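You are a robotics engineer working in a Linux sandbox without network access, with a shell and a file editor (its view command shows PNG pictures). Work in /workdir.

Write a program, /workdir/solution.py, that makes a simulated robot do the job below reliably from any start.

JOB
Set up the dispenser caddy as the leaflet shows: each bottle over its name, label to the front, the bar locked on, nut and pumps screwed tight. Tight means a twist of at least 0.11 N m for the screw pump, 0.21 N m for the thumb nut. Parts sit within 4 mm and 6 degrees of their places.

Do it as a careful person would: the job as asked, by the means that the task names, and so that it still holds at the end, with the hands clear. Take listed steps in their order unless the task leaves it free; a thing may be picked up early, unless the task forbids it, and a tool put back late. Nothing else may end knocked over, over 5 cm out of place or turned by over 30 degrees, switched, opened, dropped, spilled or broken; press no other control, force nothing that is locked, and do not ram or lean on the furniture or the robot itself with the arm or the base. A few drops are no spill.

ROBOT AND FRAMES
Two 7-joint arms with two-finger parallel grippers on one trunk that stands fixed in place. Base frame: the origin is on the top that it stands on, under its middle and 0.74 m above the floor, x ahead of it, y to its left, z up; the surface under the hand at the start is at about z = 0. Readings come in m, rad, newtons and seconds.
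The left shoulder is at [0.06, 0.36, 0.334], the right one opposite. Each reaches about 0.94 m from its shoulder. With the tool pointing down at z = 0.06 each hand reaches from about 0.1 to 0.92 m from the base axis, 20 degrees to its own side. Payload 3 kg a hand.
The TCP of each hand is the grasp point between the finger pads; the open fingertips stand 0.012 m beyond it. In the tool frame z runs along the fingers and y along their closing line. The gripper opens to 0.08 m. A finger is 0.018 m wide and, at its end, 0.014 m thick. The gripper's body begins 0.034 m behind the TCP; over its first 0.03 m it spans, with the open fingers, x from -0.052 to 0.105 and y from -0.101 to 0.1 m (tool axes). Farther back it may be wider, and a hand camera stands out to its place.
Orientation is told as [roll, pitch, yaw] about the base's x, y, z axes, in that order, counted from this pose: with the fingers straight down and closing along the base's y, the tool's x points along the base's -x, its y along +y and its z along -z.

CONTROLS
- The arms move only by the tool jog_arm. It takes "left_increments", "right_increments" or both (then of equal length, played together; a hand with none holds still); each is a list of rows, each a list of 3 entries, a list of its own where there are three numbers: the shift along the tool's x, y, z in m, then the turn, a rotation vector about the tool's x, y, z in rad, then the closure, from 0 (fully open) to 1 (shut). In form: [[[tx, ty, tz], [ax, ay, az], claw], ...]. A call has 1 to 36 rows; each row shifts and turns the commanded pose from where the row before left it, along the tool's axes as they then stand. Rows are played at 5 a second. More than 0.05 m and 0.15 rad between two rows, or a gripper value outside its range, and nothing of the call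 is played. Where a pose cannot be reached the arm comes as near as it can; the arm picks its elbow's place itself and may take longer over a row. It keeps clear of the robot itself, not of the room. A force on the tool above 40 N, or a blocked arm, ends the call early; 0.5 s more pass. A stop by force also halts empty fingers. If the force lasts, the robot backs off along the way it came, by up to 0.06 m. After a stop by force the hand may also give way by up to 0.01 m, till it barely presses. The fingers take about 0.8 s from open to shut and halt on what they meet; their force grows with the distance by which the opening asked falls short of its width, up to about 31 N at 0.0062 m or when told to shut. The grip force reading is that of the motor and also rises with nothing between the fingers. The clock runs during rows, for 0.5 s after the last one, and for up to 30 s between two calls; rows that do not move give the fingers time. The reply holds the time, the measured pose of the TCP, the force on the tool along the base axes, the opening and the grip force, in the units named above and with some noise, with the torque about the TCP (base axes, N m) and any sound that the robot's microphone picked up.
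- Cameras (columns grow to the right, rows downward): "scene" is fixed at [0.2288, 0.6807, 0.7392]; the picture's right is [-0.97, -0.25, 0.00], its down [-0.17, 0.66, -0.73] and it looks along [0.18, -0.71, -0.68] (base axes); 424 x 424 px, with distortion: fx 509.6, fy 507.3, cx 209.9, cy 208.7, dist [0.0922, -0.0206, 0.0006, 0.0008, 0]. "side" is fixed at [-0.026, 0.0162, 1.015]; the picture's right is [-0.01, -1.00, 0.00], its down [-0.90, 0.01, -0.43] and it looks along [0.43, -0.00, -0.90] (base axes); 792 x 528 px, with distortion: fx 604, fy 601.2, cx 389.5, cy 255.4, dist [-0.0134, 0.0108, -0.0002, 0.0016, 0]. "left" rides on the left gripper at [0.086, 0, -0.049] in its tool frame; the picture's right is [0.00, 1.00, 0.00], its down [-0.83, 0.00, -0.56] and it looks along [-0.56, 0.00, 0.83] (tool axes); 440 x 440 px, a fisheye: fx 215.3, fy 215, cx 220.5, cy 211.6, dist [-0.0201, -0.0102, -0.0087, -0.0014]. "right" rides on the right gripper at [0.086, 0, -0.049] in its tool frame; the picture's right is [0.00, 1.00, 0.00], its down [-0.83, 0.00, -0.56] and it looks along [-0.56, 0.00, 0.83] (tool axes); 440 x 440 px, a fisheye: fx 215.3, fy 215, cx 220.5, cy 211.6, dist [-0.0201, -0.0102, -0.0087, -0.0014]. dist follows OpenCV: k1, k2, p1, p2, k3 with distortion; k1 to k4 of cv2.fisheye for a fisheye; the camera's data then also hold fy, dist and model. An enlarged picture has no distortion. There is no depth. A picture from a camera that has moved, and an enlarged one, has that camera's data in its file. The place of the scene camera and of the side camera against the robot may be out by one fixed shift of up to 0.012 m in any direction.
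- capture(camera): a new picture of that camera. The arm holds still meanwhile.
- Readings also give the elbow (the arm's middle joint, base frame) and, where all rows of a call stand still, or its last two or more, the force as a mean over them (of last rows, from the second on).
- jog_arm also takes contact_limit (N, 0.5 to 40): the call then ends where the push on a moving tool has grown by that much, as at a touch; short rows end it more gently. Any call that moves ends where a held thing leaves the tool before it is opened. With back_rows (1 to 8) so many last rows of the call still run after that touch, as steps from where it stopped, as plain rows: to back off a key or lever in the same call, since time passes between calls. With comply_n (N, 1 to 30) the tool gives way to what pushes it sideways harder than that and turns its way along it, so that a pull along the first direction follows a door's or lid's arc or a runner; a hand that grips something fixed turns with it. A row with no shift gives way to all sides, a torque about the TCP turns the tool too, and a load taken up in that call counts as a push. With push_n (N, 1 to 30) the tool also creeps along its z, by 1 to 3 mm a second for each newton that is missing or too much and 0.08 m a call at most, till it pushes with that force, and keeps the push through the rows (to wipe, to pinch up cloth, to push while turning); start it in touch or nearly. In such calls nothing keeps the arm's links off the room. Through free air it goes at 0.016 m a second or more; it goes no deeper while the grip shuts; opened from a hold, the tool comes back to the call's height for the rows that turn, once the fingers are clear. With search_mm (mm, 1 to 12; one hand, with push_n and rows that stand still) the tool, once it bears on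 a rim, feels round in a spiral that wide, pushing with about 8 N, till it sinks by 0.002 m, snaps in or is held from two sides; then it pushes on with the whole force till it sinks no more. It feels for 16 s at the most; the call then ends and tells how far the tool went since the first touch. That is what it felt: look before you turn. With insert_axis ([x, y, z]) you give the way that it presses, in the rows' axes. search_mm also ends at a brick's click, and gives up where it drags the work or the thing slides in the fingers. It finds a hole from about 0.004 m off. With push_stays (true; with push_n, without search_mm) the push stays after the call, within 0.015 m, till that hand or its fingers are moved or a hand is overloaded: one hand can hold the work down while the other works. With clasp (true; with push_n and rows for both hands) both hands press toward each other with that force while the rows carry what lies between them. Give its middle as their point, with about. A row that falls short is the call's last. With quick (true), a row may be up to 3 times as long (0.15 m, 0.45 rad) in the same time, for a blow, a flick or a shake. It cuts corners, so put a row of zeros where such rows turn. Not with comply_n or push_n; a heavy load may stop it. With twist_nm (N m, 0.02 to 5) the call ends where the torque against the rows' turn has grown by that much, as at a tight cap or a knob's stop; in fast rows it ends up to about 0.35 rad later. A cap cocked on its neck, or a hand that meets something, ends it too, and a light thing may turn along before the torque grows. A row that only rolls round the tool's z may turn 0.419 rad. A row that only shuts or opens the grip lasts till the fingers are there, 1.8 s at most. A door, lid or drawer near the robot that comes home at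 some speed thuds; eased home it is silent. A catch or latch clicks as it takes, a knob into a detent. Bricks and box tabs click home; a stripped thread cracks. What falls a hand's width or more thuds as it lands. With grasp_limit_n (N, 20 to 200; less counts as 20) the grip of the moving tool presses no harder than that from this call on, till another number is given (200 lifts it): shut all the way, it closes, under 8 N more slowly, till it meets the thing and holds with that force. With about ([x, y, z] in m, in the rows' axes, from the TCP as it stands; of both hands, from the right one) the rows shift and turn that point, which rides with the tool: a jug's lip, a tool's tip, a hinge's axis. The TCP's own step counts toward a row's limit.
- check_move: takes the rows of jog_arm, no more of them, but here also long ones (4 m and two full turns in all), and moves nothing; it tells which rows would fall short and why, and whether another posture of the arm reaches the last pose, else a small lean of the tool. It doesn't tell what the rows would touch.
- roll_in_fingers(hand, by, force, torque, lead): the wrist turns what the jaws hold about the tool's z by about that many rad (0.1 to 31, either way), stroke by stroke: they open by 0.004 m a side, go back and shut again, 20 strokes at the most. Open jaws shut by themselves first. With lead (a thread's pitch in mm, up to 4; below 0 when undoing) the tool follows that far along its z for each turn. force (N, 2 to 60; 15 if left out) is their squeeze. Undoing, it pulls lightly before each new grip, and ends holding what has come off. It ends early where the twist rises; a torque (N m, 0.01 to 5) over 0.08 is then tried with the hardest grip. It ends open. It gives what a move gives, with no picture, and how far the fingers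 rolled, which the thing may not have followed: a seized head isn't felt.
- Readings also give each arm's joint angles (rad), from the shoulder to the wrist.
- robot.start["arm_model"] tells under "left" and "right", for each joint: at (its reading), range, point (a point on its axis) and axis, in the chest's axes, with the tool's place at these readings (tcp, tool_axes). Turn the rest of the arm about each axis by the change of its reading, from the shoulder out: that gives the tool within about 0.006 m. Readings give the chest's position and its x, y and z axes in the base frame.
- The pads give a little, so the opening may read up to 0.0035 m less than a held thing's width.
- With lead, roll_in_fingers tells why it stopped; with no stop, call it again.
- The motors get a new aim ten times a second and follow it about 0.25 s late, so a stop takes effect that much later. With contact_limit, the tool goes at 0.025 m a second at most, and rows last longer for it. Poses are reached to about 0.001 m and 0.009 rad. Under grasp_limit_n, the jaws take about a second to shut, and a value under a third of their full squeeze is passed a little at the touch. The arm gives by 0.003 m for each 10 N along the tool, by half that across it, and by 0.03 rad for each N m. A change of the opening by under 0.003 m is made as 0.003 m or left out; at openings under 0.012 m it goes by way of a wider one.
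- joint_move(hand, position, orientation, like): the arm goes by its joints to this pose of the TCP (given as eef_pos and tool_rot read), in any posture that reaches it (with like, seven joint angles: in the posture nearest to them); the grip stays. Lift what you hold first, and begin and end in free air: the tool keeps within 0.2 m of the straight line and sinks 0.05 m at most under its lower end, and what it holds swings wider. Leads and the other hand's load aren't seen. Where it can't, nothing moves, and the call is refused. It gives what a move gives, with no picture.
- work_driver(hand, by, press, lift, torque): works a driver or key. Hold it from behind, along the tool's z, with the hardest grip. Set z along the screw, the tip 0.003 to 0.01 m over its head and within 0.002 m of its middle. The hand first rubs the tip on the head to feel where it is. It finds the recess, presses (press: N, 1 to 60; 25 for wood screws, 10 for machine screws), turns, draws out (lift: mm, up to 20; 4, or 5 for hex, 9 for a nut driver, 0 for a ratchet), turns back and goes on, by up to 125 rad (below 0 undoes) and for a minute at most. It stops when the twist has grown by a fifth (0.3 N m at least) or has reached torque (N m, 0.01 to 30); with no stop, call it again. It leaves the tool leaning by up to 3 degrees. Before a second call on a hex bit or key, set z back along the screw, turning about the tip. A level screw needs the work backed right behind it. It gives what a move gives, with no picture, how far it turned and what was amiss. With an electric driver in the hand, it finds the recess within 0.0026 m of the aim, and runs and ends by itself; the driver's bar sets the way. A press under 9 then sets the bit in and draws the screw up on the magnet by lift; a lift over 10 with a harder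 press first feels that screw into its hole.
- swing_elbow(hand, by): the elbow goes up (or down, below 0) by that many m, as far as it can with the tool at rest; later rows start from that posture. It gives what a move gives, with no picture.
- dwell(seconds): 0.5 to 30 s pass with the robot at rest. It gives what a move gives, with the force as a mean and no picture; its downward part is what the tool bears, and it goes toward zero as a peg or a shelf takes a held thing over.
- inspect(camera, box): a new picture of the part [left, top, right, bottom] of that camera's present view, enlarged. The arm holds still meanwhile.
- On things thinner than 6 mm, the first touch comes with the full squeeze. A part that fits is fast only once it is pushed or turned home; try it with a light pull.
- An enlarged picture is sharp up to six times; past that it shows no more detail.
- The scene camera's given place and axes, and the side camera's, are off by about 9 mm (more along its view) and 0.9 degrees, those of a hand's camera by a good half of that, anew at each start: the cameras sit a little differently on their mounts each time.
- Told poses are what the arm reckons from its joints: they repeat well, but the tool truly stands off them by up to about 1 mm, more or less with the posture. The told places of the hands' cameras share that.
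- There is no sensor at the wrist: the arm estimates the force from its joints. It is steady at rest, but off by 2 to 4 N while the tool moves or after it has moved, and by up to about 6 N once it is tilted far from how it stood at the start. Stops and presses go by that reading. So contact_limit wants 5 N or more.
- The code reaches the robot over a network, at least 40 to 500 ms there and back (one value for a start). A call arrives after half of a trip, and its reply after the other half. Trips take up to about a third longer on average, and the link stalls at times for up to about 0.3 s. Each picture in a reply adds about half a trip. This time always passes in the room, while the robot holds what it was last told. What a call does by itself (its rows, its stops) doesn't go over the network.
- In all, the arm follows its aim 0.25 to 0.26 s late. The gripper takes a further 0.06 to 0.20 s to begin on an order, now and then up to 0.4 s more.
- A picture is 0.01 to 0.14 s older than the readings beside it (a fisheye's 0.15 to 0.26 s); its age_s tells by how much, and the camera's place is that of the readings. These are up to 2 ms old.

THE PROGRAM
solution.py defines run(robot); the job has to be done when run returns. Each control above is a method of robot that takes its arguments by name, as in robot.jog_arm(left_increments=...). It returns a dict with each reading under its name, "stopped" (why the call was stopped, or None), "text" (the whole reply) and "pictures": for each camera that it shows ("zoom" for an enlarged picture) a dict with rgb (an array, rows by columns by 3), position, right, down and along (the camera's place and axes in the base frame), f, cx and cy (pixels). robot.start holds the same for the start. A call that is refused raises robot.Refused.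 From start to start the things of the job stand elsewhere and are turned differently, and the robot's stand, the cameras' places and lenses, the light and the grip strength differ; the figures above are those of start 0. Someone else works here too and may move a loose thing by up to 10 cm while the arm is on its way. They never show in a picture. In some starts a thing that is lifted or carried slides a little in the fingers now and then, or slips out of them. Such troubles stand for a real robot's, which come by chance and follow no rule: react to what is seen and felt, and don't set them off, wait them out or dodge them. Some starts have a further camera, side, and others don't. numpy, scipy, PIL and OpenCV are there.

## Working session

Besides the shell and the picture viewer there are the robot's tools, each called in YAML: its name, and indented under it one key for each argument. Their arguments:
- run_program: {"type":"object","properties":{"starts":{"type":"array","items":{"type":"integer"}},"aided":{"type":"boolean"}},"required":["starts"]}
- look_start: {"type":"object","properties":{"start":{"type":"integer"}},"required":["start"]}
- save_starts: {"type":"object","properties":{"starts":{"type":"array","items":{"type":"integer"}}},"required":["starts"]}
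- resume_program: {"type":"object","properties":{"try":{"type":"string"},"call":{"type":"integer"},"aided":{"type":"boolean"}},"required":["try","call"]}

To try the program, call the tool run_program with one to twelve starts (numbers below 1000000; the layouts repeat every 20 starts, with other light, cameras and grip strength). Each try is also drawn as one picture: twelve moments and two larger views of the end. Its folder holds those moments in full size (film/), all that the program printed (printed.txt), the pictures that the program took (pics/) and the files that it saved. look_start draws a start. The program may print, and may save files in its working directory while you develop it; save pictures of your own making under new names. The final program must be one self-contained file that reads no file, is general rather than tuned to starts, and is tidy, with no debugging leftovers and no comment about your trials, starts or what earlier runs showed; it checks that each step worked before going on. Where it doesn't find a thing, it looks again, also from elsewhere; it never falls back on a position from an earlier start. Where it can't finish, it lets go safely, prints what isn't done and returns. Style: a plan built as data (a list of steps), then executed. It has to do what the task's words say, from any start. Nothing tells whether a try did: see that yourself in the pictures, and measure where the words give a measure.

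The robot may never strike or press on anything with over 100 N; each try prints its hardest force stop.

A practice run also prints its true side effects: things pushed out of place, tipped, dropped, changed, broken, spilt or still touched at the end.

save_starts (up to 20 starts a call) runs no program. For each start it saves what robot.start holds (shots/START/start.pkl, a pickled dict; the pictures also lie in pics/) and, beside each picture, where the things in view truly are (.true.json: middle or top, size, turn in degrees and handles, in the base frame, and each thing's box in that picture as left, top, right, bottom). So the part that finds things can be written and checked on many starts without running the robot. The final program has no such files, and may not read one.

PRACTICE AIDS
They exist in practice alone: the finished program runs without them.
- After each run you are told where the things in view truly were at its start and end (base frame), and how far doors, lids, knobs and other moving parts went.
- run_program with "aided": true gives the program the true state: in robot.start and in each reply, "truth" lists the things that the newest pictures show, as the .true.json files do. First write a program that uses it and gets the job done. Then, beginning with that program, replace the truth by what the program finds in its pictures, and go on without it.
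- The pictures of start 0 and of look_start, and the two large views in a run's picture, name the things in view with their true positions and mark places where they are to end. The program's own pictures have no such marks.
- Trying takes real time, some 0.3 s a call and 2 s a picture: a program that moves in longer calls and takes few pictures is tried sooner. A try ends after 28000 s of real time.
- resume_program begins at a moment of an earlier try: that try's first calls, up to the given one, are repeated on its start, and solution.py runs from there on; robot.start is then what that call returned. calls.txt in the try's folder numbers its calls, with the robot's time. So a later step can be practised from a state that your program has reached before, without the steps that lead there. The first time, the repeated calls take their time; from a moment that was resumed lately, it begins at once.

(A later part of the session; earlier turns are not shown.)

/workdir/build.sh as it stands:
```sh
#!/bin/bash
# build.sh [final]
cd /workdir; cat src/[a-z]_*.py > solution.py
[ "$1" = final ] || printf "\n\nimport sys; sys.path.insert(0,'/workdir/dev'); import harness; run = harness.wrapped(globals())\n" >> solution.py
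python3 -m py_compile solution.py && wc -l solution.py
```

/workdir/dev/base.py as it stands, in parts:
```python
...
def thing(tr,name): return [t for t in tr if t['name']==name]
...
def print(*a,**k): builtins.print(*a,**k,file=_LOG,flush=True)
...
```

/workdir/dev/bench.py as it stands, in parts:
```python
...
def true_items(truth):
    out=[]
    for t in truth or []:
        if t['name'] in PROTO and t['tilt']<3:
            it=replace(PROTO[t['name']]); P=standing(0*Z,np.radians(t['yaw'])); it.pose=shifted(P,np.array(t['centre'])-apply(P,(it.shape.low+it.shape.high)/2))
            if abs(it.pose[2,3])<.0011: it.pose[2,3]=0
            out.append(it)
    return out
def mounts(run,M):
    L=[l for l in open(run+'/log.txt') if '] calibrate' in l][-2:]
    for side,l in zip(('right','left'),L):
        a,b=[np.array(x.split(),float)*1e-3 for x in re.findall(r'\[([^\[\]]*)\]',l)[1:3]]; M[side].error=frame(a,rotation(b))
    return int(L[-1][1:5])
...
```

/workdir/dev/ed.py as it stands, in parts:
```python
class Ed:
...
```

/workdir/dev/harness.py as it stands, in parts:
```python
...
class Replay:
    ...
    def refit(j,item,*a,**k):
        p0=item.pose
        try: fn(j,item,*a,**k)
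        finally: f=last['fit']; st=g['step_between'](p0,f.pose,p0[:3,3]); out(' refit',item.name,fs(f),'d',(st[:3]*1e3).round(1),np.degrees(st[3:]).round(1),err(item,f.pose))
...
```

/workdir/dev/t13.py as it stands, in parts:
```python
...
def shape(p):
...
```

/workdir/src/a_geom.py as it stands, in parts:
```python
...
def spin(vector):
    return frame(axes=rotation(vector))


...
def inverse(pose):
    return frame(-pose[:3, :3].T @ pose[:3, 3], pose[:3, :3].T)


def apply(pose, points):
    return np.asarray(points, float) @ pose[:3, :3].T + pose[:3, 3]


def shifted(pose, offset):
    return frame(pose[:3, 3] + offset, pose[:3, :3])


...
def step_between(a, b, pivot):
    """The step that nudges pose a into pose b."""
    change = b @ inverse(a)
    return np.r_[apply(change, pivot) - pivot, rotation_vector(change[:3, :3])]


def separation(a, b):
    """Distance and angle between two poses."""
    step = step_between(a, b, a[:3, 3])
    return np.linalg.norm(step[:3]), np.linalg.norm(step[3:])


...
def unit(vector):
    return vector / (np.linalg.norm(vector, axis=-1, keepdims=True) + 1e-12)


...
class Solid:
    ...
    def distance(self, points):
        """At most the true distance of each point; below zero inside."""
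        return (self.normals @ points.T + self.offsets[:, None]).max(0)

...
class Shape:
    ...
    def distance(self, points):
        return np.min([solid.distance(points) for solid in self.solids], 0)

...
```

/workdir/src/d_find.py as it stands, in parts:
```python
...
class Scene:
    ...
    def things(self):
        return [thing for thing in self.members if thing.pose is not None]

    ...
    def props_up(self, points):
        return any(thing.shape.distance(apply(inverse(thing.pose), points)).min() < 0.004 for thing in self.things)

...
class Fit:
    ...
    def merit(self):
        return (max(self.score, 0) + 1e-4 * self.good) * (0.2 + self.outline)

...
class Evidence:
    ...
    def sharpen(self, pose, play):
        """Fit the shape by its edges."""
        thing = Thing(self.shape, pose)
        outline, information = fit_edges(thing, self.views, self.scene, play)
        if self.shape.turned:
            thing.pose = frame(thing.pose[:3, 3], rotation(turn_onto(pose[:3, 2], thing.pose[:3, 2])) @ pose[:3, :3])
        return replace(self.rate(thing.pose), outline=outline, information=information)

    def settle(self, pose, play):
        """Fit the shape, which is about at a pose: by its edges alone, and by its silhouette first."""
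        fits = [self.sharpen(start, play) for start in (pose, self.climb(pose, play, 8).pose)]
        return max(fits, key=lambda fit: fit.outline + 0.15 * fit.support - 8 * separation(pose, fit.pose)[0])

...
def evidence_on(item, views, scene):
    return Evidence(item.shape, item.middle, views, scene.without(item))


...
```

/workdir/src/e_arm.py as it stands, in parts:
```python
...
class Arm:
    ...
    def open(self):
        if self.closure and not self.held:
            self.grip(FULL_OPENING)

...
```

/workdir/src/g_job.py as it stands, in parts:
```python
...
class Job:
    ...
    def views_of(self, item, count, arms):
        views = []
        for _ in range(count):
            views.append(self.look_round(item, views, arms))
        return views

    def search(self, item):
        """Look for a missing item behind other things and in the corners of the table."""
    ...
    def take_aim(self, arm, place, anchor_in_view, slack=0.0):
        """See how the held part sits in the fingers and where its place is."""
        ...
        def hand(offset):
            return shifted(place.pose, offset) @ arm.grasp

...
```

```bash
cd /workdir && for r in runs/03[0156]_*; do python3 - $r <<'EOF'
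import sys,re
L=open(sys.argv[1]+'/log.txt').read().split('\n'); out=[]; c=0; big=[]
for l in L:
    if 'PICK' in l: c=0
    if 'CONTACT' in l: c+=1
    m=re.search(r'SET (.*) (True|False) z (\S+) on (.*)',l)
    if m: out.append(f"{m[1][:3]}{'' if m[2]=='True' else '!'}{c}{'' if m[4]=='caddy' else 's'}"); c=0
    m=re.search(r'\[\s*(\d+).*refit (.*?) s.* d \[(.*?)\] \[(.*?)\].*err\[(.*?)\]',l)
    if m:
        d=[float(x) for x in m[3].split()]; e=[float(x) for x in m[5].split()]
        if max(map(abs,d))>3.5: big.append(f"{m[1]}{m[2][:3]}:d{max(map(abs,d)):.0f}e{max(map(abs,e)):.0f}")
print(sys.argv[1][5:],' '.join(out),'|',' '.join(big[:12]))
EOF
done; cat dev/t14.py | head -40
```

```text
030_start0 sha1 con6 bod1 bar2 nut3 pum1 | 
030_start1 sha1s sha1 con1 bod1 bar1 nut4 pum1 pum1 pum1s pum1 | 
030_start17 sha1s sha!13 sha1s sha4 con1 bod1 bar!0 bar1s bar0 nut!13 nut1s nut1 pum0 pum1 pum1s pum1 | 
030_start19 sha1 con1 con1 bod1 bar1 nut0s nut1 | 418nut:d16e17 636cad:d31e1
030_start4 sha1s sha0 sha1 sha0 sha5 sha6 sha1 con0 bod3 sha1 bar1 nut1s nut6 | 306sha:d12e1 612bod:d5e0 816nut:d4e2
030_start7 sha1 con1 bod1 bar1 nut1 pum1 pum1 pum0s pum1 | 
031_start0 sha1 con1 bod1 bar1 nut1s nut1s nut1s nut1 pum0 pum1s pum1 pum!0s pum0s pum1s pum1 | 125sha:d6e1 1329pum:d6e1
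031_start14 bod3 sha1s | 
031_start17 sha1s sha1 con1 bod1 bar0 nut1 pum0 pum1 pum1s pum1s pum1 | 
031_start19 sha1 con1 bod1 bar1 nut1 pum1 pum1 pum1 | 
031_start4 sha1s sha0 con1 bod1 bar2 nut7 pum1 pum1 pum1s pum1 | 232con:d4e1
031_start8 sha0 con1 bod1 bar1 nut!13 nut1s nut1 pum1 pum1 pum1s pum1 | 724cad:d7e1
035_start10  | 
036_start20 sha1 con0 bod1 bar1 nut1 pum1 pum1s pum1 pum!0s pum0s pum1s pum1 | 1199pum:d17e1
036_start25 sha1 con3 bod1 bar1 nut1 pum1 pum1 pum0s pum1s pum1 | 253bod:d9e1 531cad:d4e1 1141pum:d4e2
036_start26 sha1s sha0 con0 bod1 bar1 nut4 pum1 pum1 pum1s pum1s pum1 | 
036_start31 sha1 con1s con4 bod4 bar1 nut3 pum1 pum0 pum1 | 
036_start32 sha0 con0 bod1 bar1 nut1 pum1 pum1 pum1 | 
036_start34 sha1 con4 bod1 bar1 nut1 pum0 pum1 pum!0s pum0s | 
036_start35 sha1 con1 bod1 bar1 nut2 nut!13 nut!13 nut!13 nut!13 nut!13 nut!13 nut!13 nut1 | 381nut:d12e12 421nut:d6e1
036_start36 sha1 con1 bod1 bar1s bar1s bar1s bar1 nut4 pum1 pum1 pum!0s pum!0s pum0s pum1s pum1 | 1229pum:d24e7 1237pum:d6e6
"""t14.py RUN mode:call ... modes: w(atch pump) n(watch nut) h(eld NAME) c(heck_all)"""
import sys; sys.path.insert(0,'/workdir/dev')
import bench,t6
from bench import *
run='/workdir/runs/'+sys.argv[1]; A=[a.split(':') for a in sys.argv[2:]]
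V,M=views_of(run,0,max(int(a[1].split(',')[-1]) for a in A)+2); n0=mounts(run,M)
for v in V[:6]: v.materials
g=vars(t6); P=harness.instrument(g,harness.Replay(run+'/calls.pkl',0),False,None); rng=np.random.default_rng(0)
for mode,c,*rest in A:
    job=g['Job'](P); job.scene.left,job.scene.right,job.scene.back=.7,-.6,.73
    views=[max((v for v in V if v.i<=int(k)),key=lambda v:v.i) for k in c.split(',')]; v=views[-1]
    P.truth={}
    for w in V:
        if w.i<=v.i and w.truth: P.note('x',{},dict(truth=w.truth,pictures={'a':1}))
    T=[t for ts in P.truth.values() for t in ts]; pumps=list(job.pumps)
    for it in true_items([dict(t,tilt=0) for t in T if t['tilt']<8]):
        tgt=pumps.pop(0) if it.name=='pump' else next(i for i in job.items if i.name==it.name or (it.name=='stand' and i is job.stand))
        tgt.pose=nudged(it.pose,np.r_[rng.normal(size=2)*.001,0,0,0,.01],it.middle)
    print('---',mode,c)
    part=min((i for i in job.items if i.pose is not None and i.name.endswith(rest[0])),key=lambda i:np.linalg.norm(i.middle-v.hand[:3,3])) if rest else None
    for p in [*job.bottles.values(),job.bar,job.nut]:
        if p is not part and p.pose is not None and p.goals[0].holds(p): job.fit_in(p,p.goals[0].offset if p is not job.nut else frame((POST,0,BAR_TOP)))
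    for p in list(job.pumps):
        for name,neck in job.necks.items():
            if p.pose is not None and separation(neck.pose,p.pose)[0]<.015:
                p.goals=[neck]
                if p is not part: job.fit_in(p,standing((POCKETS[name],0,COLLAR_TIGHT),heading((inverse(job.caddy.pose)@p.pose)[:3,0])))
    try:
        if mode=='w':
            part.pose=part.pose@standing(.001*Z,-.3); print(job.watch(part,v)[2,3])
        if mode=='c':
            job.views_of=lambda *a:views; job.park=lambda a:0; g['hook'](g['Evidence'],'rate',lambda r,ev,p:ev.shape is not job.caddy.shape and print('   rate',r.match,r.support)); job.check_all()
        if mode=='h':
            arm=job.rig.arms[v.side]; arm.look=lambda *a:v; job.rig.readings[v.side+'_eef_pos']=v.hand[:3,3]; job.rig.readings[v.side+'_tool_rot']=Rotation.from_matrix(v.hand[:3,:3]@DOWN).as_euler('xyz')
            arm.held,arm.grasp=part,inverse(part.pose)@v.hand; job.take_aim(arm,(part.goals or list(job.necks.values()))[0],True)
    except g['Trouble'] as t: print('TROUBLE',t)
```

```bash
cd /workdir && awk '{n=substr($0,2,4)+0} n>=1120 && n<=1235' runs/036_start34/log.txt | grep -v "label\|confirm" | cut -c1-200; ls runs/036_start34/state_1[12]*; cat dev/d3.py
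```

```text
[1120  1755 1738] SET pump True z -2.5 on ('table', array([ 0.49, -0.49,  0.03]), np.float64(0.0))
[1137  1777 1760]  locate pump v2 s0.7 m0.74 o0.69 sc26 [ 490.3 -486.1   14.5] y43 t90.0 err[ 0.5 -1.1  0.1] dy0 T90
[1140  1777 1770] PICK pump right spot[ 7.6  3.2 20.8] z[-0.8  -0.34 -0.5 ] x[-0.46 -0.2   0.87] out [ 0.  0. 40.]
[1147  1797 1774]  refit pump s0.7 m0.77 o0.61 d [-0.   0.4  0. ] [ 0.  -0.   0.5] [ 490.3 -485.7   14.5] y44 t90.0 err[ 0.3 -0.7  0.1] dy1 T90
[1153  1806 1781]    > jog_arm r [0.5044, -0.5005, 0.0624] [-2.5, 1.6, 0.8] stopped in row 8 (right hand): the held thing left the tool; the commanded pose is now the measured one
[1153  1808 1781] ## trouble: the pump has slipped
[1176  1842 1806]  locate pump v4 s0.1 m0.78 o0.71 sc0 [384.   65.4 107.9] y-79 t0.0 err[ 0.5 -0.3 -0.6] dy-1 T0
[1186  1858 1818]  locate pump v2 s0.0 m0.79 o0.63 sc0 [383.7  65.3 106.9] y-78 t0.0 err[ 0.3 -0.6 -1.6] dy0 T0
[1186  1858 1832] NO PICK pump
[1186  1858 1948] NO PICK pump
[1186  1858 1949] ## trouble: there is no way to take the pump and put it down
[1213  1925 1993]  locate pump v2 s0.0 m0.75 o0.66 sc0 [383.5  65.4 107.3] y-77 t0.0 err[ 0.  -0.5 -1.2] dy1 T0
[1213  1925 2012] NO PICK pump
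[1213  1925 2125] NO PICK pump
[1213  1925 2126] ## trouble: there is no way to take the pump and put it down
runs/036_start34/state_1137.pkl
runs/036_start34/state_1186.pkl
runs/036_start34/state_1213.pkl
runs/036_start34/state_1241.pkl
runs/036_start34/state_1268.pkl
runs/036_start34/state_1295.pkl
"""d3.py RUN STATE partname : planner diagnosis on a recorded state"""
import sys,collections; __name__='x'; exec(open('sim.py').read()); exec(open('d2.py').read().split('\n',1)[1].split('o=J.plan_pick')[0])
def load(run,N):
    n=int(run.split('start')[1])%20; rb=Fake(n); j=J(rb); rb.job=j; j.log=[]; S=pickle.load(open(f'/workdir/runs/{run}/state_{N}.pkl','rb')); A=list(j.items)
    j.rest.pose=j.rest0=S['rest']; j.scene.left,j.scene.right,j.scene.back=S['table']
    for i,p in zip(A,S['poses']): i.pose=p
    for i,o in S['fitted']: j.fit_in(A[i],o)
    return j
if sys.argv[0]=='d3.py':
    j=load(*sys.argv[1:3]); w=sys.argv[3]; part=j.pump_for(w) if w in POCKETS else getattr(j,w,None) or j.bottles[w[:-1]]
    diag(j,part)
```

```bash
cd /workdir/dev && awk '{n=substr($0,2,4)+0} n>=1100 && n<=1121' ../runs/036_start34/log.txt | grep -v "label\|confirm" | cut -c1-200; echo; awk '{n=substr($0,2,4)+0} n>=1170 && n<=1260' ../runs/036_start36/log.txt | grep -v "label\|confirm" | cut -c1-200; echo;  awk '{n=substr($0,2,4)+0} n>=1160 && n<=1215' ../runs/036_start20/log.txt | grep -v "label\|confirm" | cut -c1-200
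```

```text
[1110  1732 1709]  refit pump s0.7 m0.78 o0.52 d [ 2.7 -1.4 -0.7] [-18.5   4.4  -0.4] [ 366.3 -491.5   38.4] y84 t94.6 err[ 1.5 -3.6 -4.9] dy-3 T90
[1110  1732 1709] SET pump False z 23.9 on ('table', array([ 0.36, -0.49,  0.01]), np.float64(0.0))
[1117  1745 1730]  refit pump s0.7 m0.77 o0.75 d [ 0.4 -0.5 -1.4] [-2.6 -1.5  0.1] [ 489.7 -493.8   49.8] y47 t87.0 err[-1.4 -5.4 -6.2] dy-13 T85
[1120  1755 1738] SET pump True z -2.5 on ('table', array([ 0.49, -0.49,  0.03]), np.float64(0.0))

[1172  1948 1872]  refit caddy s0.7 m0.79 o0.72 d [-0.4  1.   0. ] [ 0.   0.  -0.1] [376.4  47.6   0. ] y97 t0.0 err[ 0.4  0.6 15.5] dy-0 T0
[1172  1948 1874]  refit pump s0.2 m0.85 o0.66 d [ 0.2 -0.   1.5] [0.  0.  1.3] [379.6  21.8 108.2] y122 t0.0 err[-0.  -0.6 -0.3] dy-1 T0
[1174  1948 1875] TURN pump right 0.72 12.38
[1181  1957 1880]  refit caddy s0.7 m0.80 o0.73 d [0.5 0.4 0. ] [0. 0. 0.] [376.8  48.    0. ] y97 t0.0 err[ 0.8  1.  15.5] dy-0 T0
[1181  1957 1881]  refit pump s0.3 m0.86 o0.65 d [ 0.1 -0.2 -0.1] [0.  0.  0.1] [379.9  22.  108.1] y122 t0.0 err[ 0.3 -0.4 -0.4] dy-1 T0
[1193  1978 1898]  refit caddy s0.8 m0.84 o0.71 d [-0.2 -1.1  0. ] [0. 0. 0.] [376.7  46.9   0. ] y97 t0.0 err[ 1.7 -0.1 15.5] dy-0 T0
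[1193  1978 1899]  refit pump s0.2 m0.83 o0.64 d [-0.  -0.2  0.2] [ 0.   0.  -6.6] [379.7  20.9 107.5] y109 t0.0 err[ 0.9 -0.2 -1. ] dy-1 T0
[1193  1978 1899] ## done: screw a pump tight on the conditioner
[1206  1996 1916]  locate pump v2 s0.5 m0.66 o0.72 sc22 [ 452.2 -399.2   14.5] y-77 t90.0 err[0.1 0.1 0.1] dy-0 T90
[1209  1996 1943] PICK pump right spot[  8.4   3.6 -70.5] z[-0.89 -0.38  0.26] x[0.24 0.1  0.97] out [ 0.  0. 40.]
[1215  2022 1948]  refit pump s0.7 m0.78 o0.78 d [-0.3  0.6 -0. ] [-0.   0.  -0.3] [ 451.9 -398.6   14.5] y-77 t90.0 err[-0.3  0.7  0.1] dy-0 T90
[1229  2046 1966]  refit pump s0.6 m0.71 o0.65 d [ -4.8   5.9 -24.4] [-15.2   3.1   4.3] [353.7 395.7  15.8] y99 t102.9 err[ 1.1  0.4 -7.2] dy62 T105
[1229  2046 1966] SET pump False z 1.3 on ('table', array([0.36, 0.39, 0.01]), np.float64(0.0))
[1237  2063 1994]  refit pump s0.7 m0.76 o0.72 d [ 0.4 -1.3 -5.8] [ 9.4 12.7 -0.7] [460.7 483.   39.7] y129 t92.2 err[ 2.9  0.5 -5.8] dy13 T96
[1237  2063 1994] SET pump False z 19.2 on ('table', array([0.46, 0.48, 0.02]), np.float64(0.0))
[1243  2076 2013]  refit pump s0.5 m0.69 o0.80 d [-0.3 -0.6  1.7] [1.5 4.5 0.4] [460.7 483.6  41. ] y99 t92.3 err[ 1.5  0.4 -2.8] dy12 T94
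[1247  2087 2020] SET pump True z -1.5 on ('table', array([0.46, 0.48, 0.01]), np.float64(0.0))

[1174  2060 2002]  locate pump v2 s0.7 m0.76 o0.66 sc25 [485.6 403.5  14.5] y-9 t90.0 err[ 0.3 -0.4  0.1] dy0 T90
[1177  2060 2016] PICK pump left spot[ 6.2  2.6 22.7] z[-0.65 -0.28 -0.71] x[ 0.65  0.28 -0.71] out [ 0.  0. 40.]
[1185  2089 2022]  refit pump s0.8 m0.85 o0.77 d [ 0.1  0.6 -0. ] [-0.  -0.  -0.6] [485.7 404.1  14.5] y-9 t90.0 err[0.6 0.1 0.1] dy-0 T90
[1199  2112 2038]  refit pump s-0.2 m0.71 o0.78 d [ 0.8 -0.1  0.7] [-0.1 -0.1  0.2] [ 429.1 -180.5  197.5] y96 t0.1 err[-0.2 -1.5 -0. ] dy0 T0
[1199  2112 2038]  refit pump stand s0.9 m0.95 o0.82 d [16.8 13.4  0. ] [ 0.   0.  -8.5] [ 452.8 -231.6   -0. ] y-92 t0.0 err[-0.2 -0.6 -0. ] dy-0 T0
[1199  2112 2038] ## trouble: the pump stand is not where it was
```

```bash
cd /workdir && for r in runs/03[16]_*; do python3 - $r <<'EOF'
import sys,re
L=open(sys.argv[1]+'/log.txt').read().split('\n'); out=[]; cy=None; last=None; first=None; seated=False; held=None
w=lambda x:(x+180)%360-180
for l in L:
    m=re.search(r'(refit|locate) caddy .* y(-?\d+) t.*dy(-?\d+)',l)
    if m: cy=int(m[2])-int(m[3])
    m=re.search(r'\[\s*(\d+).*(refit|locate) pump [sv].* y(-?\d+) t.*dy(-?\d+) T',l)
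    if m and cy is not None:
        last=(w(int(m[3])-cy),w(int(m[3])-int(m[4])-cy))
        if seated: first=last; seated=False
    if 'SET pump True' in l and 'on caddy' in l: seated=True; held=last
    if 'done: screw a pump' in l: out.append(f'{l[1:5]} held{held} seated{first} end{last}')
print(sys.argv[1][5:],' | '.join(out))
EOF
done
```

```text
031_start0 1081 held(2, 3) seated(2, 3) end(0, 1) | 1290 held(3, 2) seated(2, 2) end(1, 0) | 1547 held(1, 2) seated(4, 4) end(1, 2)
031_start14 
031_start17  868 held(2, 2) seated(2, 2) end(0, 0) | 1023 held(2, 2) seated(1, 2) end(1, 0) | 1274 held(3, 2) seated(3, 2) end(0, -1)
031_start19  877 held(3, 2) seated(3, 2) end(-1, -1) | 1038 held(4, 3) seated(2, 2) end(-1, 0) | 1200 held(3, 2) seated(2, 2) end(0, 0)
031_start4  925 held(2, 2) seated(3, 2) end(0, 0) | 1087 held(3, 5) seated(3, 4) end(2, 2) | 1298 held(2, 3) seated(3, 4) end(1, 1)
031_start8  962 held(2, 2) seated(2, 2) end(0, 0) | 1117 held(2, 2) seated(2, 3) end(2, 1) | 1324 held(2, 1) seated(1, 1) end(-1, -1)
036_start20  865 held(2, 2) seated(2, 2) end(-1, 0) | 1106 held(2, 3) seated(3, 3) end(1, 1) | 1402 held(2, 2) seated(2, 2) end(0, 1)
036_start25  902 held(2, 2) seated(2, 2) end(-1, 0) | 1059 held(2, 2) seated(1, 2) end(-1, -1) | 1317 held(2, 2) seated(2, 2) end(-1, 0)
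036_start26 1138 held(3, 2) seated(2, 1) end(-1, -1) | 1298 held(2, 3) seated(2, 2) end(-1, -1) | 1548 held(2, 3) seated(3, 2) end(0, 1)
036_start31  987 held(2, 2) seated(1, 3) end(1, 1) | 1154 held(2, 2) seated(3, 3) end(2, 1) | 1316 held(2, 5) seated(5, 5) end(2, 3)
036_start32  881 held(3, 3) seated(3, 2) end(0, 0) | 1042 held(2, 3) seated(3, 4) end(2, 1) | 1203 held(2, 1) seated(1, 2) end(0, 0)
036_start34  910 held(2, 2) seated(2, 2) end(-1, -1) | 1074 held(4, 12) seated(12, 12) end(8, 8)
036_start35 
036_start36 1033 held(3, 3) seated(2, 2) end(-2, 0) | 1193 held(2, 15) seated(15, 15) end(12, 13) | 1464 held(1, 2) seated(1, 2) end(-1, 0)
```

```bash
cd /workdir && awk '{n=substr($0,2,4)+0} n>=1034 && n<=1090' runs/036_start36/log.txt | grep -v "label\|confirm\|caddy" | cut -c1-200; echo; awk '{n=substr($0,2,4)+0} n>=911 && n<=975' runs/036_start34/log.txt | grep -v "label\|confirm\|caddy" | cut -c1-200
```

```text
[1046  1729 1678]  locate pump v2 s0.7 m0.86 o0.63 sc30 [ 412.2 -275.    94. ] y-63 t0.0 err[ 0.5  1.1 -0.5] dy0 T0
[1049  1729 1683] PICK pump right spot[ 0.   0.  18.5] z[ 0.  0. -1.] x[-0. -1.  0.] out [  0.   0. 108.]
[1055  1743 1687]  refit pump s0.8 m0.90 o0.63 d [0.1 0.  0. ] [0. 0. 0.] [ 412.3 -274.9   94. ] y-63 t0.0 err[ 0.6  1.1 -0.5] dy0 T0
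[1067  1764 1706]  refit pump s0.0 m0.68 o0.57 d [0.1 0.6 0.3] [ 0.   0.1 -0.2] [379.9  21.2 222.2] y98 t0.2 err[-0.5 -2.6 -0.3] dy-13 T0
[1071  1772 1716]  refit pump s0.4 m0.78 o0.57 d [ 0.5 -0.2  0.1] [ 0.   0.  -0.1] [381.4  21.2 133.4] y99 t0.4 err[-0.  -2.3 -0.1] dy-13 T0
[1075  1777 1727]    > jog_arm r [0.3785, 0.0206, 0.1327] [-0.1, -1.6, -1.5] stopped in row 20 (right hand): CONTACT
[1090  1804 1744]  locate pump v2 s0.3 m0.80 o0.68 sc8 [379.7  21.9 113.7] y112 t0.0 err[-0.2  0.1 -0.8] dy-0 T0

[ 923  1425 1426]  locate pump v2 s0.8 m0.86 o0.66 sc33 [ 399.2 -212.8   94. ] y-84 t0.0 err[ 1.5  0.3 -0.5] dy2 T0
[ 929  1438 1435] PICK pump right spot[ 0.   0.  18.5] z[ 0.  0. -1.] x[0.5  0.87 0.  ] out [  0.   0. 108.]
[ 936  1446 1440]  refit pump s0.8 m0.88 o0.67 d [-0.5 -0.5  0. ] [ 0.   0.  -1.5] [ 398.7 -213.3   94. ] y-86 t0.0 err[ 1.   0.1 -0.5] dy0 T0
[ 948  1464 1458]  refit pump s0.2 m0.70 o0.66 d [-0.9 -0.1  0.3] [-0.2  0.   0.1] [385.5  64.7 222.7] y-84 t0.2 err[-0.2  0.7  0.2] dy-9 T0
[ 952  1472 1467]  refit pump s0.5 m0.80 o0.62 d [ 0.2  0.2 -0.2] [-0.  -0.   0.3] [385.4  65.4 131.3] y-83 t0.1 err[-0.3  1.3 -0.2] dy-8 T0
[ 956  1476 1476]    > jog_arm r [0.3851, 0.0651, 0.1325] [-1.8, 1.6, 0.0] stopped in row 18 (right hand): CONTACT
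[ 971  1500 1492]  locate pump v2 s0.4 m0.79 o0.67 sc12 [383.5  64.4 113.7] y-75 t0.0 err[ 0.1  0.2 -0.8] dy-0 T0
[ 973  1500 1493] TURN pump right 3.14 0.0
```

```bash
cd /workdir/dev && OMP_NUM_THREADS=1 python3 show.py 036_start36 1067 1071 -m && cp v/a.png v/b.png && OMP_NUM_THREADS=1 python3 show.py 036_start34 948 952 -m && python3 -c "
import cv2,numpy as np
a,b=cv2.imread('v/a.png'),cv2.imread('v/b.png'); cv2.imwrite('v/a.png',np.hstack([b,a]))"; cat show.py | head -30
```

```text
"""show.py RUN call... : zoom pictures (with true things drawn) -> v/a.png ; -r raw"""
import sys; sys.path.insert(0,'/workdir/dev')
from bench import *
A=sys.argv[1:]; raw='-r' in A; mark='-m' in A; A=[a for a in A if a[0]!='-']; run='/workdir/runs/'+A[0]; C=list(map(int,A[1:])); V,M=views_of(run,min(C)-6,max(C)+2); mounts(run,M); ims=[]
for c in C:
    v=max((v for v in V if v.i<=c),key=lambda v:v.i); w=v if raw or not v.detail else v.detail
    im=draw(w,[t for t in true_items(v.truth) if t.name!='leaflet'] if mark else [],sc=1); im=cv2.resize(im,(400,400),interpolation=cv2.INTER_AREA); cv2.putText(im,f'{v.i}{v.side[0]}',(3,14),0,.5,(0,255,255)); ims.append(im)
cv2.imwrite('/workdir/dev/v/a.png',grid(ims,min(4,len(ims))))
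```

View /workdir/dev/v/a.png

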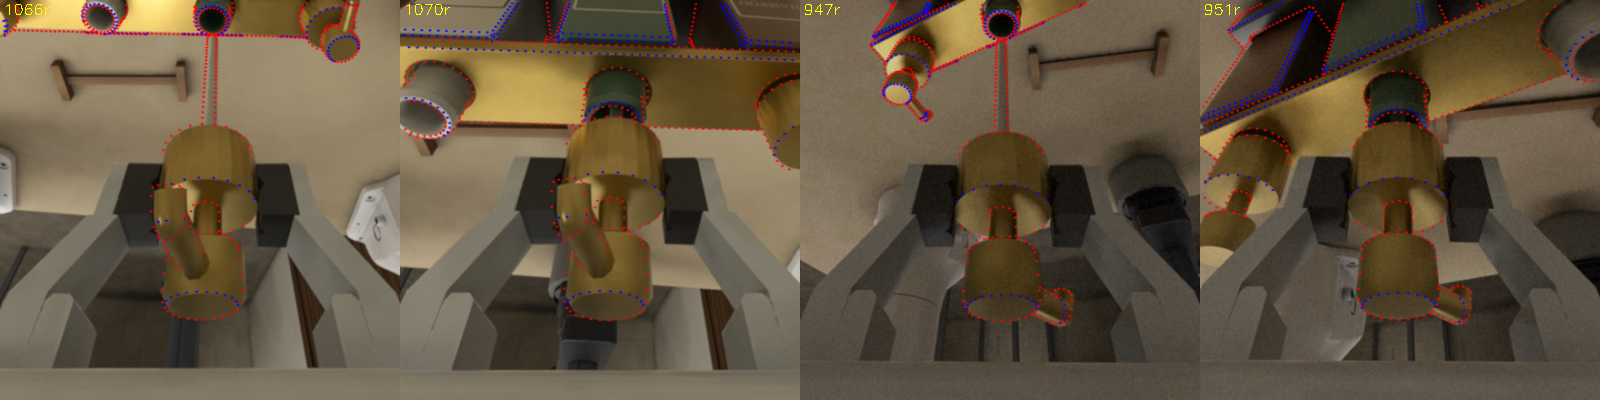

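```bash
cd /workdir
cat > /tmp/e1.py <<'EOF'
from ed import Ed
d=Ed('d')
d("""        return max(fits, key=lambda fit: fit.outline + 0.15 * fit.support - 8 * separation(pose, fit.pose)[0])
""","""        return max(fits, key=lambda fit: fit.outline + 0.15 * fit.support - 8 * separation(pose, fit.pose)[0])

    def swivel(self, pose, play, turns):
        \"\"\"A pose after the one of some turns about its z that fits best.\"\"\"
        turn = max(turns, key=lambda turn: self.sharpen(pose @ spin(turn * Z), play).outline - 0.02 * abs(turn))
        return pose @ spin(turn * Z)
""")
d("""        best = self.sharpen(pose, plays[0])
        for play in plays[1:]:
            if best.outline < 0.75:
                best = max(best, self.settle(pose, play), key=lambda fit: fit.outline + 0.15 * fit.match + 0.06 * (fit is best))
        return best
""","""        def merit(fit):
            return fit.outline + 0.15 * fit.match - 8 * separation(pose, fit.pose)[0]

        best = self.sharpen(pose, plays[0])
        for play in plays[1:]:
            if best.outline < 0.75:
                wider = self.settle(pose, play)
                best = wider if merit(wider) > merit(best) + 0.05 else best
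        return best
""")
d("""    def props_up(self, points):
        return any(thing.shape.distance(apply(inverse(thing.pose), points)).min() < 0.004 for thing in self.things)
""","""    def touches(self, shape, pose):
        \"\"\"The share of a shape's surface that is in or at other things.\"\"\"
        points = apply(pose, shape.skin)
        return np.any([thing.shape.distance(apply(inverse(thing.pose), points)) < 0.004 for thing in self.things], 0).mean()
""")
d("""            if fit.merit > best.merit and not doubted:""","""            if fit.merit > best.merit and not doubted and scene.touches(item.shape, fit.pose) < 0.85:""")
d("""                and np.dot(separation(free.pose, best.pose), (1, 0.03)) > 0.003
                and scene.props_up(apply(free.pose, item.shape.skin))):""","""                and np.dot(separation(free.pose, best.pose), (1, 0.03)) > 0.003 and scene.touches(item.shape, free.pose)):""")
g=Ed('g')
g("""LAGS = np.arange(-0.15, 1.1, 0.15)     # how far a pump may stay behind the fingers that turn it
NUT_TORQUE, NUT_SNUG = 0.37, 0.3
""","""ROLLS = np.linspace(-0.3, 0.3, 9)       # how far a pump may roll as the fingers shut
LAGS = np.arange(-0.15, 1.1, 0.15)      # how far a pump may stay behind the fingers that turn it
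NUT_TORQUE, NUT_TORQUE_LIMIT = 0.37, 0.6
""")
g("""        evidence, play = evidence_on(part, [view], self.scene), THREADED * (1, 1, 0.6, 1, 1, 0.4)
        if not part.shape.turned:
            lag = max(LAGS, key=lambda lag: evidence.sharpen(part.pose @ spin(lag * Z), play).outline - 0.02 * abs(lag))
            part.pose = part.pose @ spin(lag * Z)
""","""        play = THREADED * (1, 1, 0.6, 1, 1, 0.4)
        if part in self.pumps:
            part.pose = evidence_on(part, [view], self.scene).swivel(part.pose, play, LAGS)
""")
g("""        self.refit(part, view, plays, slack, 0.04)
""","""        if part in self.pumps and place in part.goals:
            part.pose = evidence_on(part, [view], self.scene).swivel(part.pose, plays[0], ROLLS)
        self.refit(part, view, plays, slack, 0.04)
""")
EOF
cd dev && PYTHONPATH=. python3 /tmp/e1.py && cd .. && ./build.sh && cat dev/ed.py && cat dev/bench.py | head -70 && grep -n "def distance" -A14 src/a_geom.py
```

```text
2182 solution.py
class Ed:
    def __init__(s,name): s.p='/workdir/'+(name if '/' in name else __import__('glob').glob(f'/workdir/src/{name}_*.py')[0][9:]); s.s=open(s.p).read()
    def __call__(s,a,b):
        assert a in s.s,'NOT FOUND: '+a; s.s=s.s.replace(a,b); s.save()
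    def between(s,a,b,new):
        i=s.s.index(a); k=s.s.index(b,i) if b else len(s.s); s.s=s.s[:i]+new+s.s[k:]; s.save()
    def save(s): open(s.p,'w').write(s.s)
import sys,re; sys.path.insert(0,'/workdir/dev')
import t6
from t6 import *
MAKE={'dispenser caddy':lambda:Item(caddy_shape(),name='caddy'),'pump stand':lambda:Item(stand_shape(),name='stand'),'leaflet':lambda:Item(leaflet_shape(),name='leaflet'),
 'shampoo bottle':lambda:make_bottle('shampoo','brown'),'conditioner bottle':lambda:make_bottle('conditioner','green'),'body wash bottle':lambda:make_bottle('body wash','white'),'locking bar':make_bar,'thumb nut':make_nut,'screw pump':make_pump}
PROTO={k:f() for k,f in MAKE.items()}
def true_items(truth):
    out=[]
    for t in truth or []:
        if t['name'] in PROTO and t['tilt']<3:
            it=replace(PROTO[t['name']]); P=standing(0*Z,np.radians(t['yaw'])); it.pose=shifted(P,np.array(t['centre'])-apply(P,(it.shape.low+it.shape.high)/2))
            if abs(it.pose[2,3])<.0011: it.pose[2,3]=0
            out.append(it)
    return out
def mounts(run,M):
    L=[l for l in open(run+'/log.txt') if '] calibrate' in l][-2:]
    for side,l in zip(('right','left'),L):
        a,b=[np.array(x.split(),float)*1e-3 for x in re.findall(r'\[([^\[\]]*)\]',l)[1:3]]; M[side].error=frame(a,rotation(b))
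    return int(L[-1][1:5])
if __name__=='__main__':
    run=sys.argv[1]; V,M=views_of(run); n0=mounts(run,M); rng=np.random.default_rng(0); out=[]; body=robot_body()
    for v in V:
        if not v.detail or v.i<n0: continue
        items=true_items(v.truth); sc=Scene(body+items,.7,-.6,.72)
        for it in items:
            if it.name=='leaflet' or v.detail.sees(apply(it.pose,it.shape.skin[::7]),sc.without(it).things).mean()<.15 or np.linalg.norm(it.middle-v.eye)>.35: continue
            others=sc.without(it)
            for rep in range(2):
                p0=nudged(it.pose,np.r_[rng.normal(size=2)*.0018,0,0,0,rng.normal()*.004/it.shape.radius/2],it.middle)
                ev=Evidence(it.shape,it.middle,[v],others); c=[]
                starts=[p0,ev.climb(p0,RESTING)[1]]
                for s in starts:
                    th=Thing(it.shape,s); o,inf=fit_edges(th,[v],others,RESTING)
                    c.append(dict(err=step_between(it.pose,th.pose,it.middle),d=step_between(p0,th.pose,it.middle),o=o,sup=ev.support(th.pose),inf=inf))
                out.append(dict(i=v.i,side=v.side,name=it.name,r=it.shape.radius,c=c,held=np.linalg.norm(it.middle-v.hand[:3,3])<.06))
    pickle.dump(out,open('/tmp/bench_%s.pkl'%os.path.basename(run),'wb')); print(len(out))
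146:    def distance(self, points):
147-        """At most the true distance of each point; below zero inside."""
148-        return (self.normals @ points.T + self.offsets[:, None]).max(0)
149-
150-    def entry(self, eye, rays, margin):
151-        """How far each unit ray runs until it enters the body, grown by a margin."""
152-        depth = np.full(len(rays), np.inf)
153-        towards = self.middle - eye
154-        near = np.flatnonzero(towards @ towards - (rays @ towards) ** 2 < (self.radius + 2 * abs(margin)) ** 2)
155-        rate = rays[near] @ self.normals.T + 1e-12
156-        crossing = (margin - self.normals @ eye - self.offsets) / rate
157-        enter = np.where(rate < 0, crossing, -np.inf).max(1)
158-        leave = np.where(rate > 0, crossing, np.inf).min(1)
159-        depth[near] = np.where((enter < leave) & (enter > 0), enter, np.inf)
160-        return depth
--
233:    def distance(self, points):
234-        return np.min([solid.distance(points) for solid in self.solids], 0)
235-
236-    def entry(self, eye, rays, margin):
237-        return np.min([solid.entry(eye, rays, margin) for solid in self.solids], 0)
238-
239-    def edges(self, eye):
240-        """Points and directions of the edges that an eye sees, and which of them are outlines."""
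241-        points, along, one_face, other_face = np.split(self.edge_table, 4, axis=1)
242-        one, other = [np.sum((eye - points) * face, 1) > 0 for face in (one_face, other_face)]
243-        outline = one != other
244-        index = np.flatnonzero(outline | one & (np.sum(one_face * other_face, 1) < 0.85))
245-        depth = np.linalg.norm(points[index] - eye, axis=1)
246-        index = index[self.entry(eye, unit(points[index] - eye), -0.0002) > depth]
247-        return points[index], along[index], outline[index]
```

```bash
cd /workdir && grep -n "swivel\|touches(" src/*.py && cat > dev/t17.py <<'EOF'
"""t17.py KIND RUN... : take_aim on the recorded views of held parts at their goals, from perturbed priors"""
import sys; sys.path.insert(0,'/workdir/dev')
import bench,t6
from bench import *
kind=sys.argv[1]; g=vars(t6); rng=np.random.default_rng(0)
for run in sys.argv[2:]:
    run='/workdir/runs/'+run; L=open(run+'/log.txt').read().split('\n'); calls=[]; cur=[]
    for l in L:
        if 'PICK' in l: cur=None
        elif f'refit {kind} s' in l:
            if cur is None: cur=[]
            else: cur.append(int(l[1:5]))
        elif f'SET {kind}' in l and 'on caddy' in l and cur: calls+=cur[:3]; cur=[]
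    if not calls: continue
    V,M=views_of(run,0,max(calls)+2); mounts(run,M)
    for v in V[:6]: v.materials
    P=harness.Replay(run+'/calls.pkl',0); out=[]
    for c in calls[:9]:
        v=max((v for v in V if v.i<=c),key=lambda v:v.i); job=Job(P); job.scene.left,job.scene.right,job.scene.back=.7,-.6,.73; pumps=list(job.pumps)
        if not v.truth: continue
        for it in true_items([dict(t,tilt=0) for t in v.truth if t['tilt']<3]):
            tgt=pumps.pop(0) if it.name=='pump' else next(i for i in job.items if i.name==it.name or (it.name=='stand' and i is job.stand)); tgt.pose=it.pose
        near=[i for i in job.items if i.pose is not None and i.name==kind and np.linalg.norm(apply(i.pose,i.spot)-v.hand[:3,3])<.02]
        if not near: continue
        part=near[0]; true=part.pose; part.goals=part.goals or list(job.necks.values())
        arm=job.rig.arms[v.side]; arm.look=lambda *a:v; job.rig.readings[v.side+'_eef_pos']=v.hand[:3,3]; job.rig.readings[v.side+'_tool_rot']=Rotation.from_matrix(v.hand[:3,:3]@DOWN).as_euler('xyz')
        res=[]
        for roll,slide in ((0,0),(.22,0),(-.22,0),(0,.004)) if kind=='pump' else ((0,0),(0,.001),(0,.004),(0,-.004)):
            part.pose=shifted(true@spin(roll*Z),slide*unit(v.hand[:3,0]+v.hand[:3,2]*rng.normal())); arm.held,arm.grasp=part,inverse(part.pose)@v.hand
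            try:
                job.take_aim(arm,part.goals[0],False); st=step_between(true,part.pose,apply(true,part.spot))
                res.append('%.0f/%.1f'%(np.degrees(st[5]),np.linalg.norm(st[:3])*1e3) if kind=='pump' else '%.1f/%.0f'%(np.linalg.norm(st[:3])*1e3,np.degrees(np.hypot(*st[3:5]))))
            except Trouble: res.append('T')
        out.append(f'{c}:'+','.join(res))
    print(run[-11:],' '.join(out),flush=True)
EOF
cd dev; export OMP_NUM_THREADS=1; (timeout 560 python3 t17.py pump 036_start{20,25,26,31,32,34,36} > /tmp/p.txt 2>&1 &) ; timeout 560 python3 t17.py nut 030_start19 036_start{35,20,25,26,31,32,34,36} 031_start{4,8}; sleep 5; cat /tmp/p.txt
```

```text
src/d_find.py:34:    def touches(self, shape, pose):
src/d_find.py:112:    def swivel(self, pose, play, turns):
src/d_find.py:170:            if fit.merit > best.merit and not doubted and scene.touches(item.shape, fit.pose) < 0.85:
src/d_find.py:182:                and np.dot(separation(free.pose, best.pose), (1, 0.03)) > 0.003 and scene.touches(item.shape, free.pose)):
src/g_job.py:193:            part.pose = evidence_on(part, [view], self.scene).swivel(part.pose, play, LAGS)
src/g_job.py:285:            part.pose = evidence_on(part, [view], self.scene).swivel(part.pose, plays[0], ROLLS)
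030_start19 461:1.4/0,1.4/0,1.4/1,2.7/1 465:0.5/0,0.6/0,2.7/4,1.0/0
036_start35 362:1.2/0,1.2/0,2.1/1,2.4/5 366:0.9/0,0.9/0,2.5/2,2.3/1 374:0.6/0,1.2/0,2.0/0,1.1/1
036_start20 369:1.3/0,0.7/2,4.0/0,1.9/0 373:0.8/4,1.6/2,4.0/1,2.3/4
036_start25 363:1.7/6,1.7/1,1.6/7,2.8/7
036_start26 521:0.6/0,0.7/0,3.0/1,0.9/1 525:0.3/0,0.4/0,0.6/0,0.5/0 531:0.6/0,0.8/0,0.5/2,1.1/0
036_start31 456:0.5/0,0.5/0,1.2/2,0.6/0 460:0.9/0,0.9/1,2.1/1,1.5/1 468:0.3/0,0.4/0,0.3/0,1.1/1
036_start32 366:0.5/0,0.5/0,1.9/2,3.0/5 370:0.4/0,0.9/0,1.0/2,4.1/6
036_start34 382:1.0/0,1.0/0,0.5/3,1.1/0 386:0.3/0,0.6/0,3.1/0,1.5/0
036_start36 488:0.7/1,1.1/0,0.6/1,0.9/2 492:0.7/0,0.6/0,1.6/1,0.7/0 500:0.5/0,1.0/0,2.2/1,1.4/2
/031_start4 415:1.4/4,0.7/4,1.2/4,1.3/4 419:1.4/3,1.4/2,1.7/2,0.8/0 427:1.4/3,1.5/3,1.5/3,1.3/3
/031_start8 362:1.9/4,2.0/4,1.5/9,1.4/5 521:2.2/0,2.7/1,3.7/0,2.4/0 525:2.5/3,1.2/0,2.3/3,2.8/3
036_start20 740:-1/0.3,-1/0.4,-0/0.3,-1/3.1 744:-0/0.7,-0/0.7,-0/0.7,-0/1.0 983:0/0.8,-0/0.8,0/0.8,-16/0.9 987:1/0.7,4/0.7,1/0.7,1/0.7 1276:-0/0.5,-0/0.5,0/0.5,13/0.6 1280:0/0.7,0/0.7,0/0.7,1/1.0
036_start25 774:-0/1.0,-0/1.0,-0/1.0,-2/2.9 778:-0/0.6,-0/0.6,-0/0.6,9/0.9 934:0/0.7,-0/0.7,-9/0.8,-17/0.6 938:-0/0.5,-0/0.5,0/0.4,-6/0.5 1186:-1/0.8,-1/0.8,-0/0.8,13/0.8 1190:0/0.4,-0/0.4,0/0.4,-10/0.9
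036_start26 1011:-13/0.5,0/0.6,-8/0.5,-9/1.6 1015:-13/1.0,1/1.0,-13/1.0,0/1.4 1172:0/0.5,21/0.6,0/0.6,-18/0.9 1176:-9/0.7,17/0.7,-8/0.7,0/1.2 1421:-1/0.7,-1/0.7,-1/0.7,-1/1.1 1425:-0/1.2,-0/1.3,0/1.2,9/2.0
```

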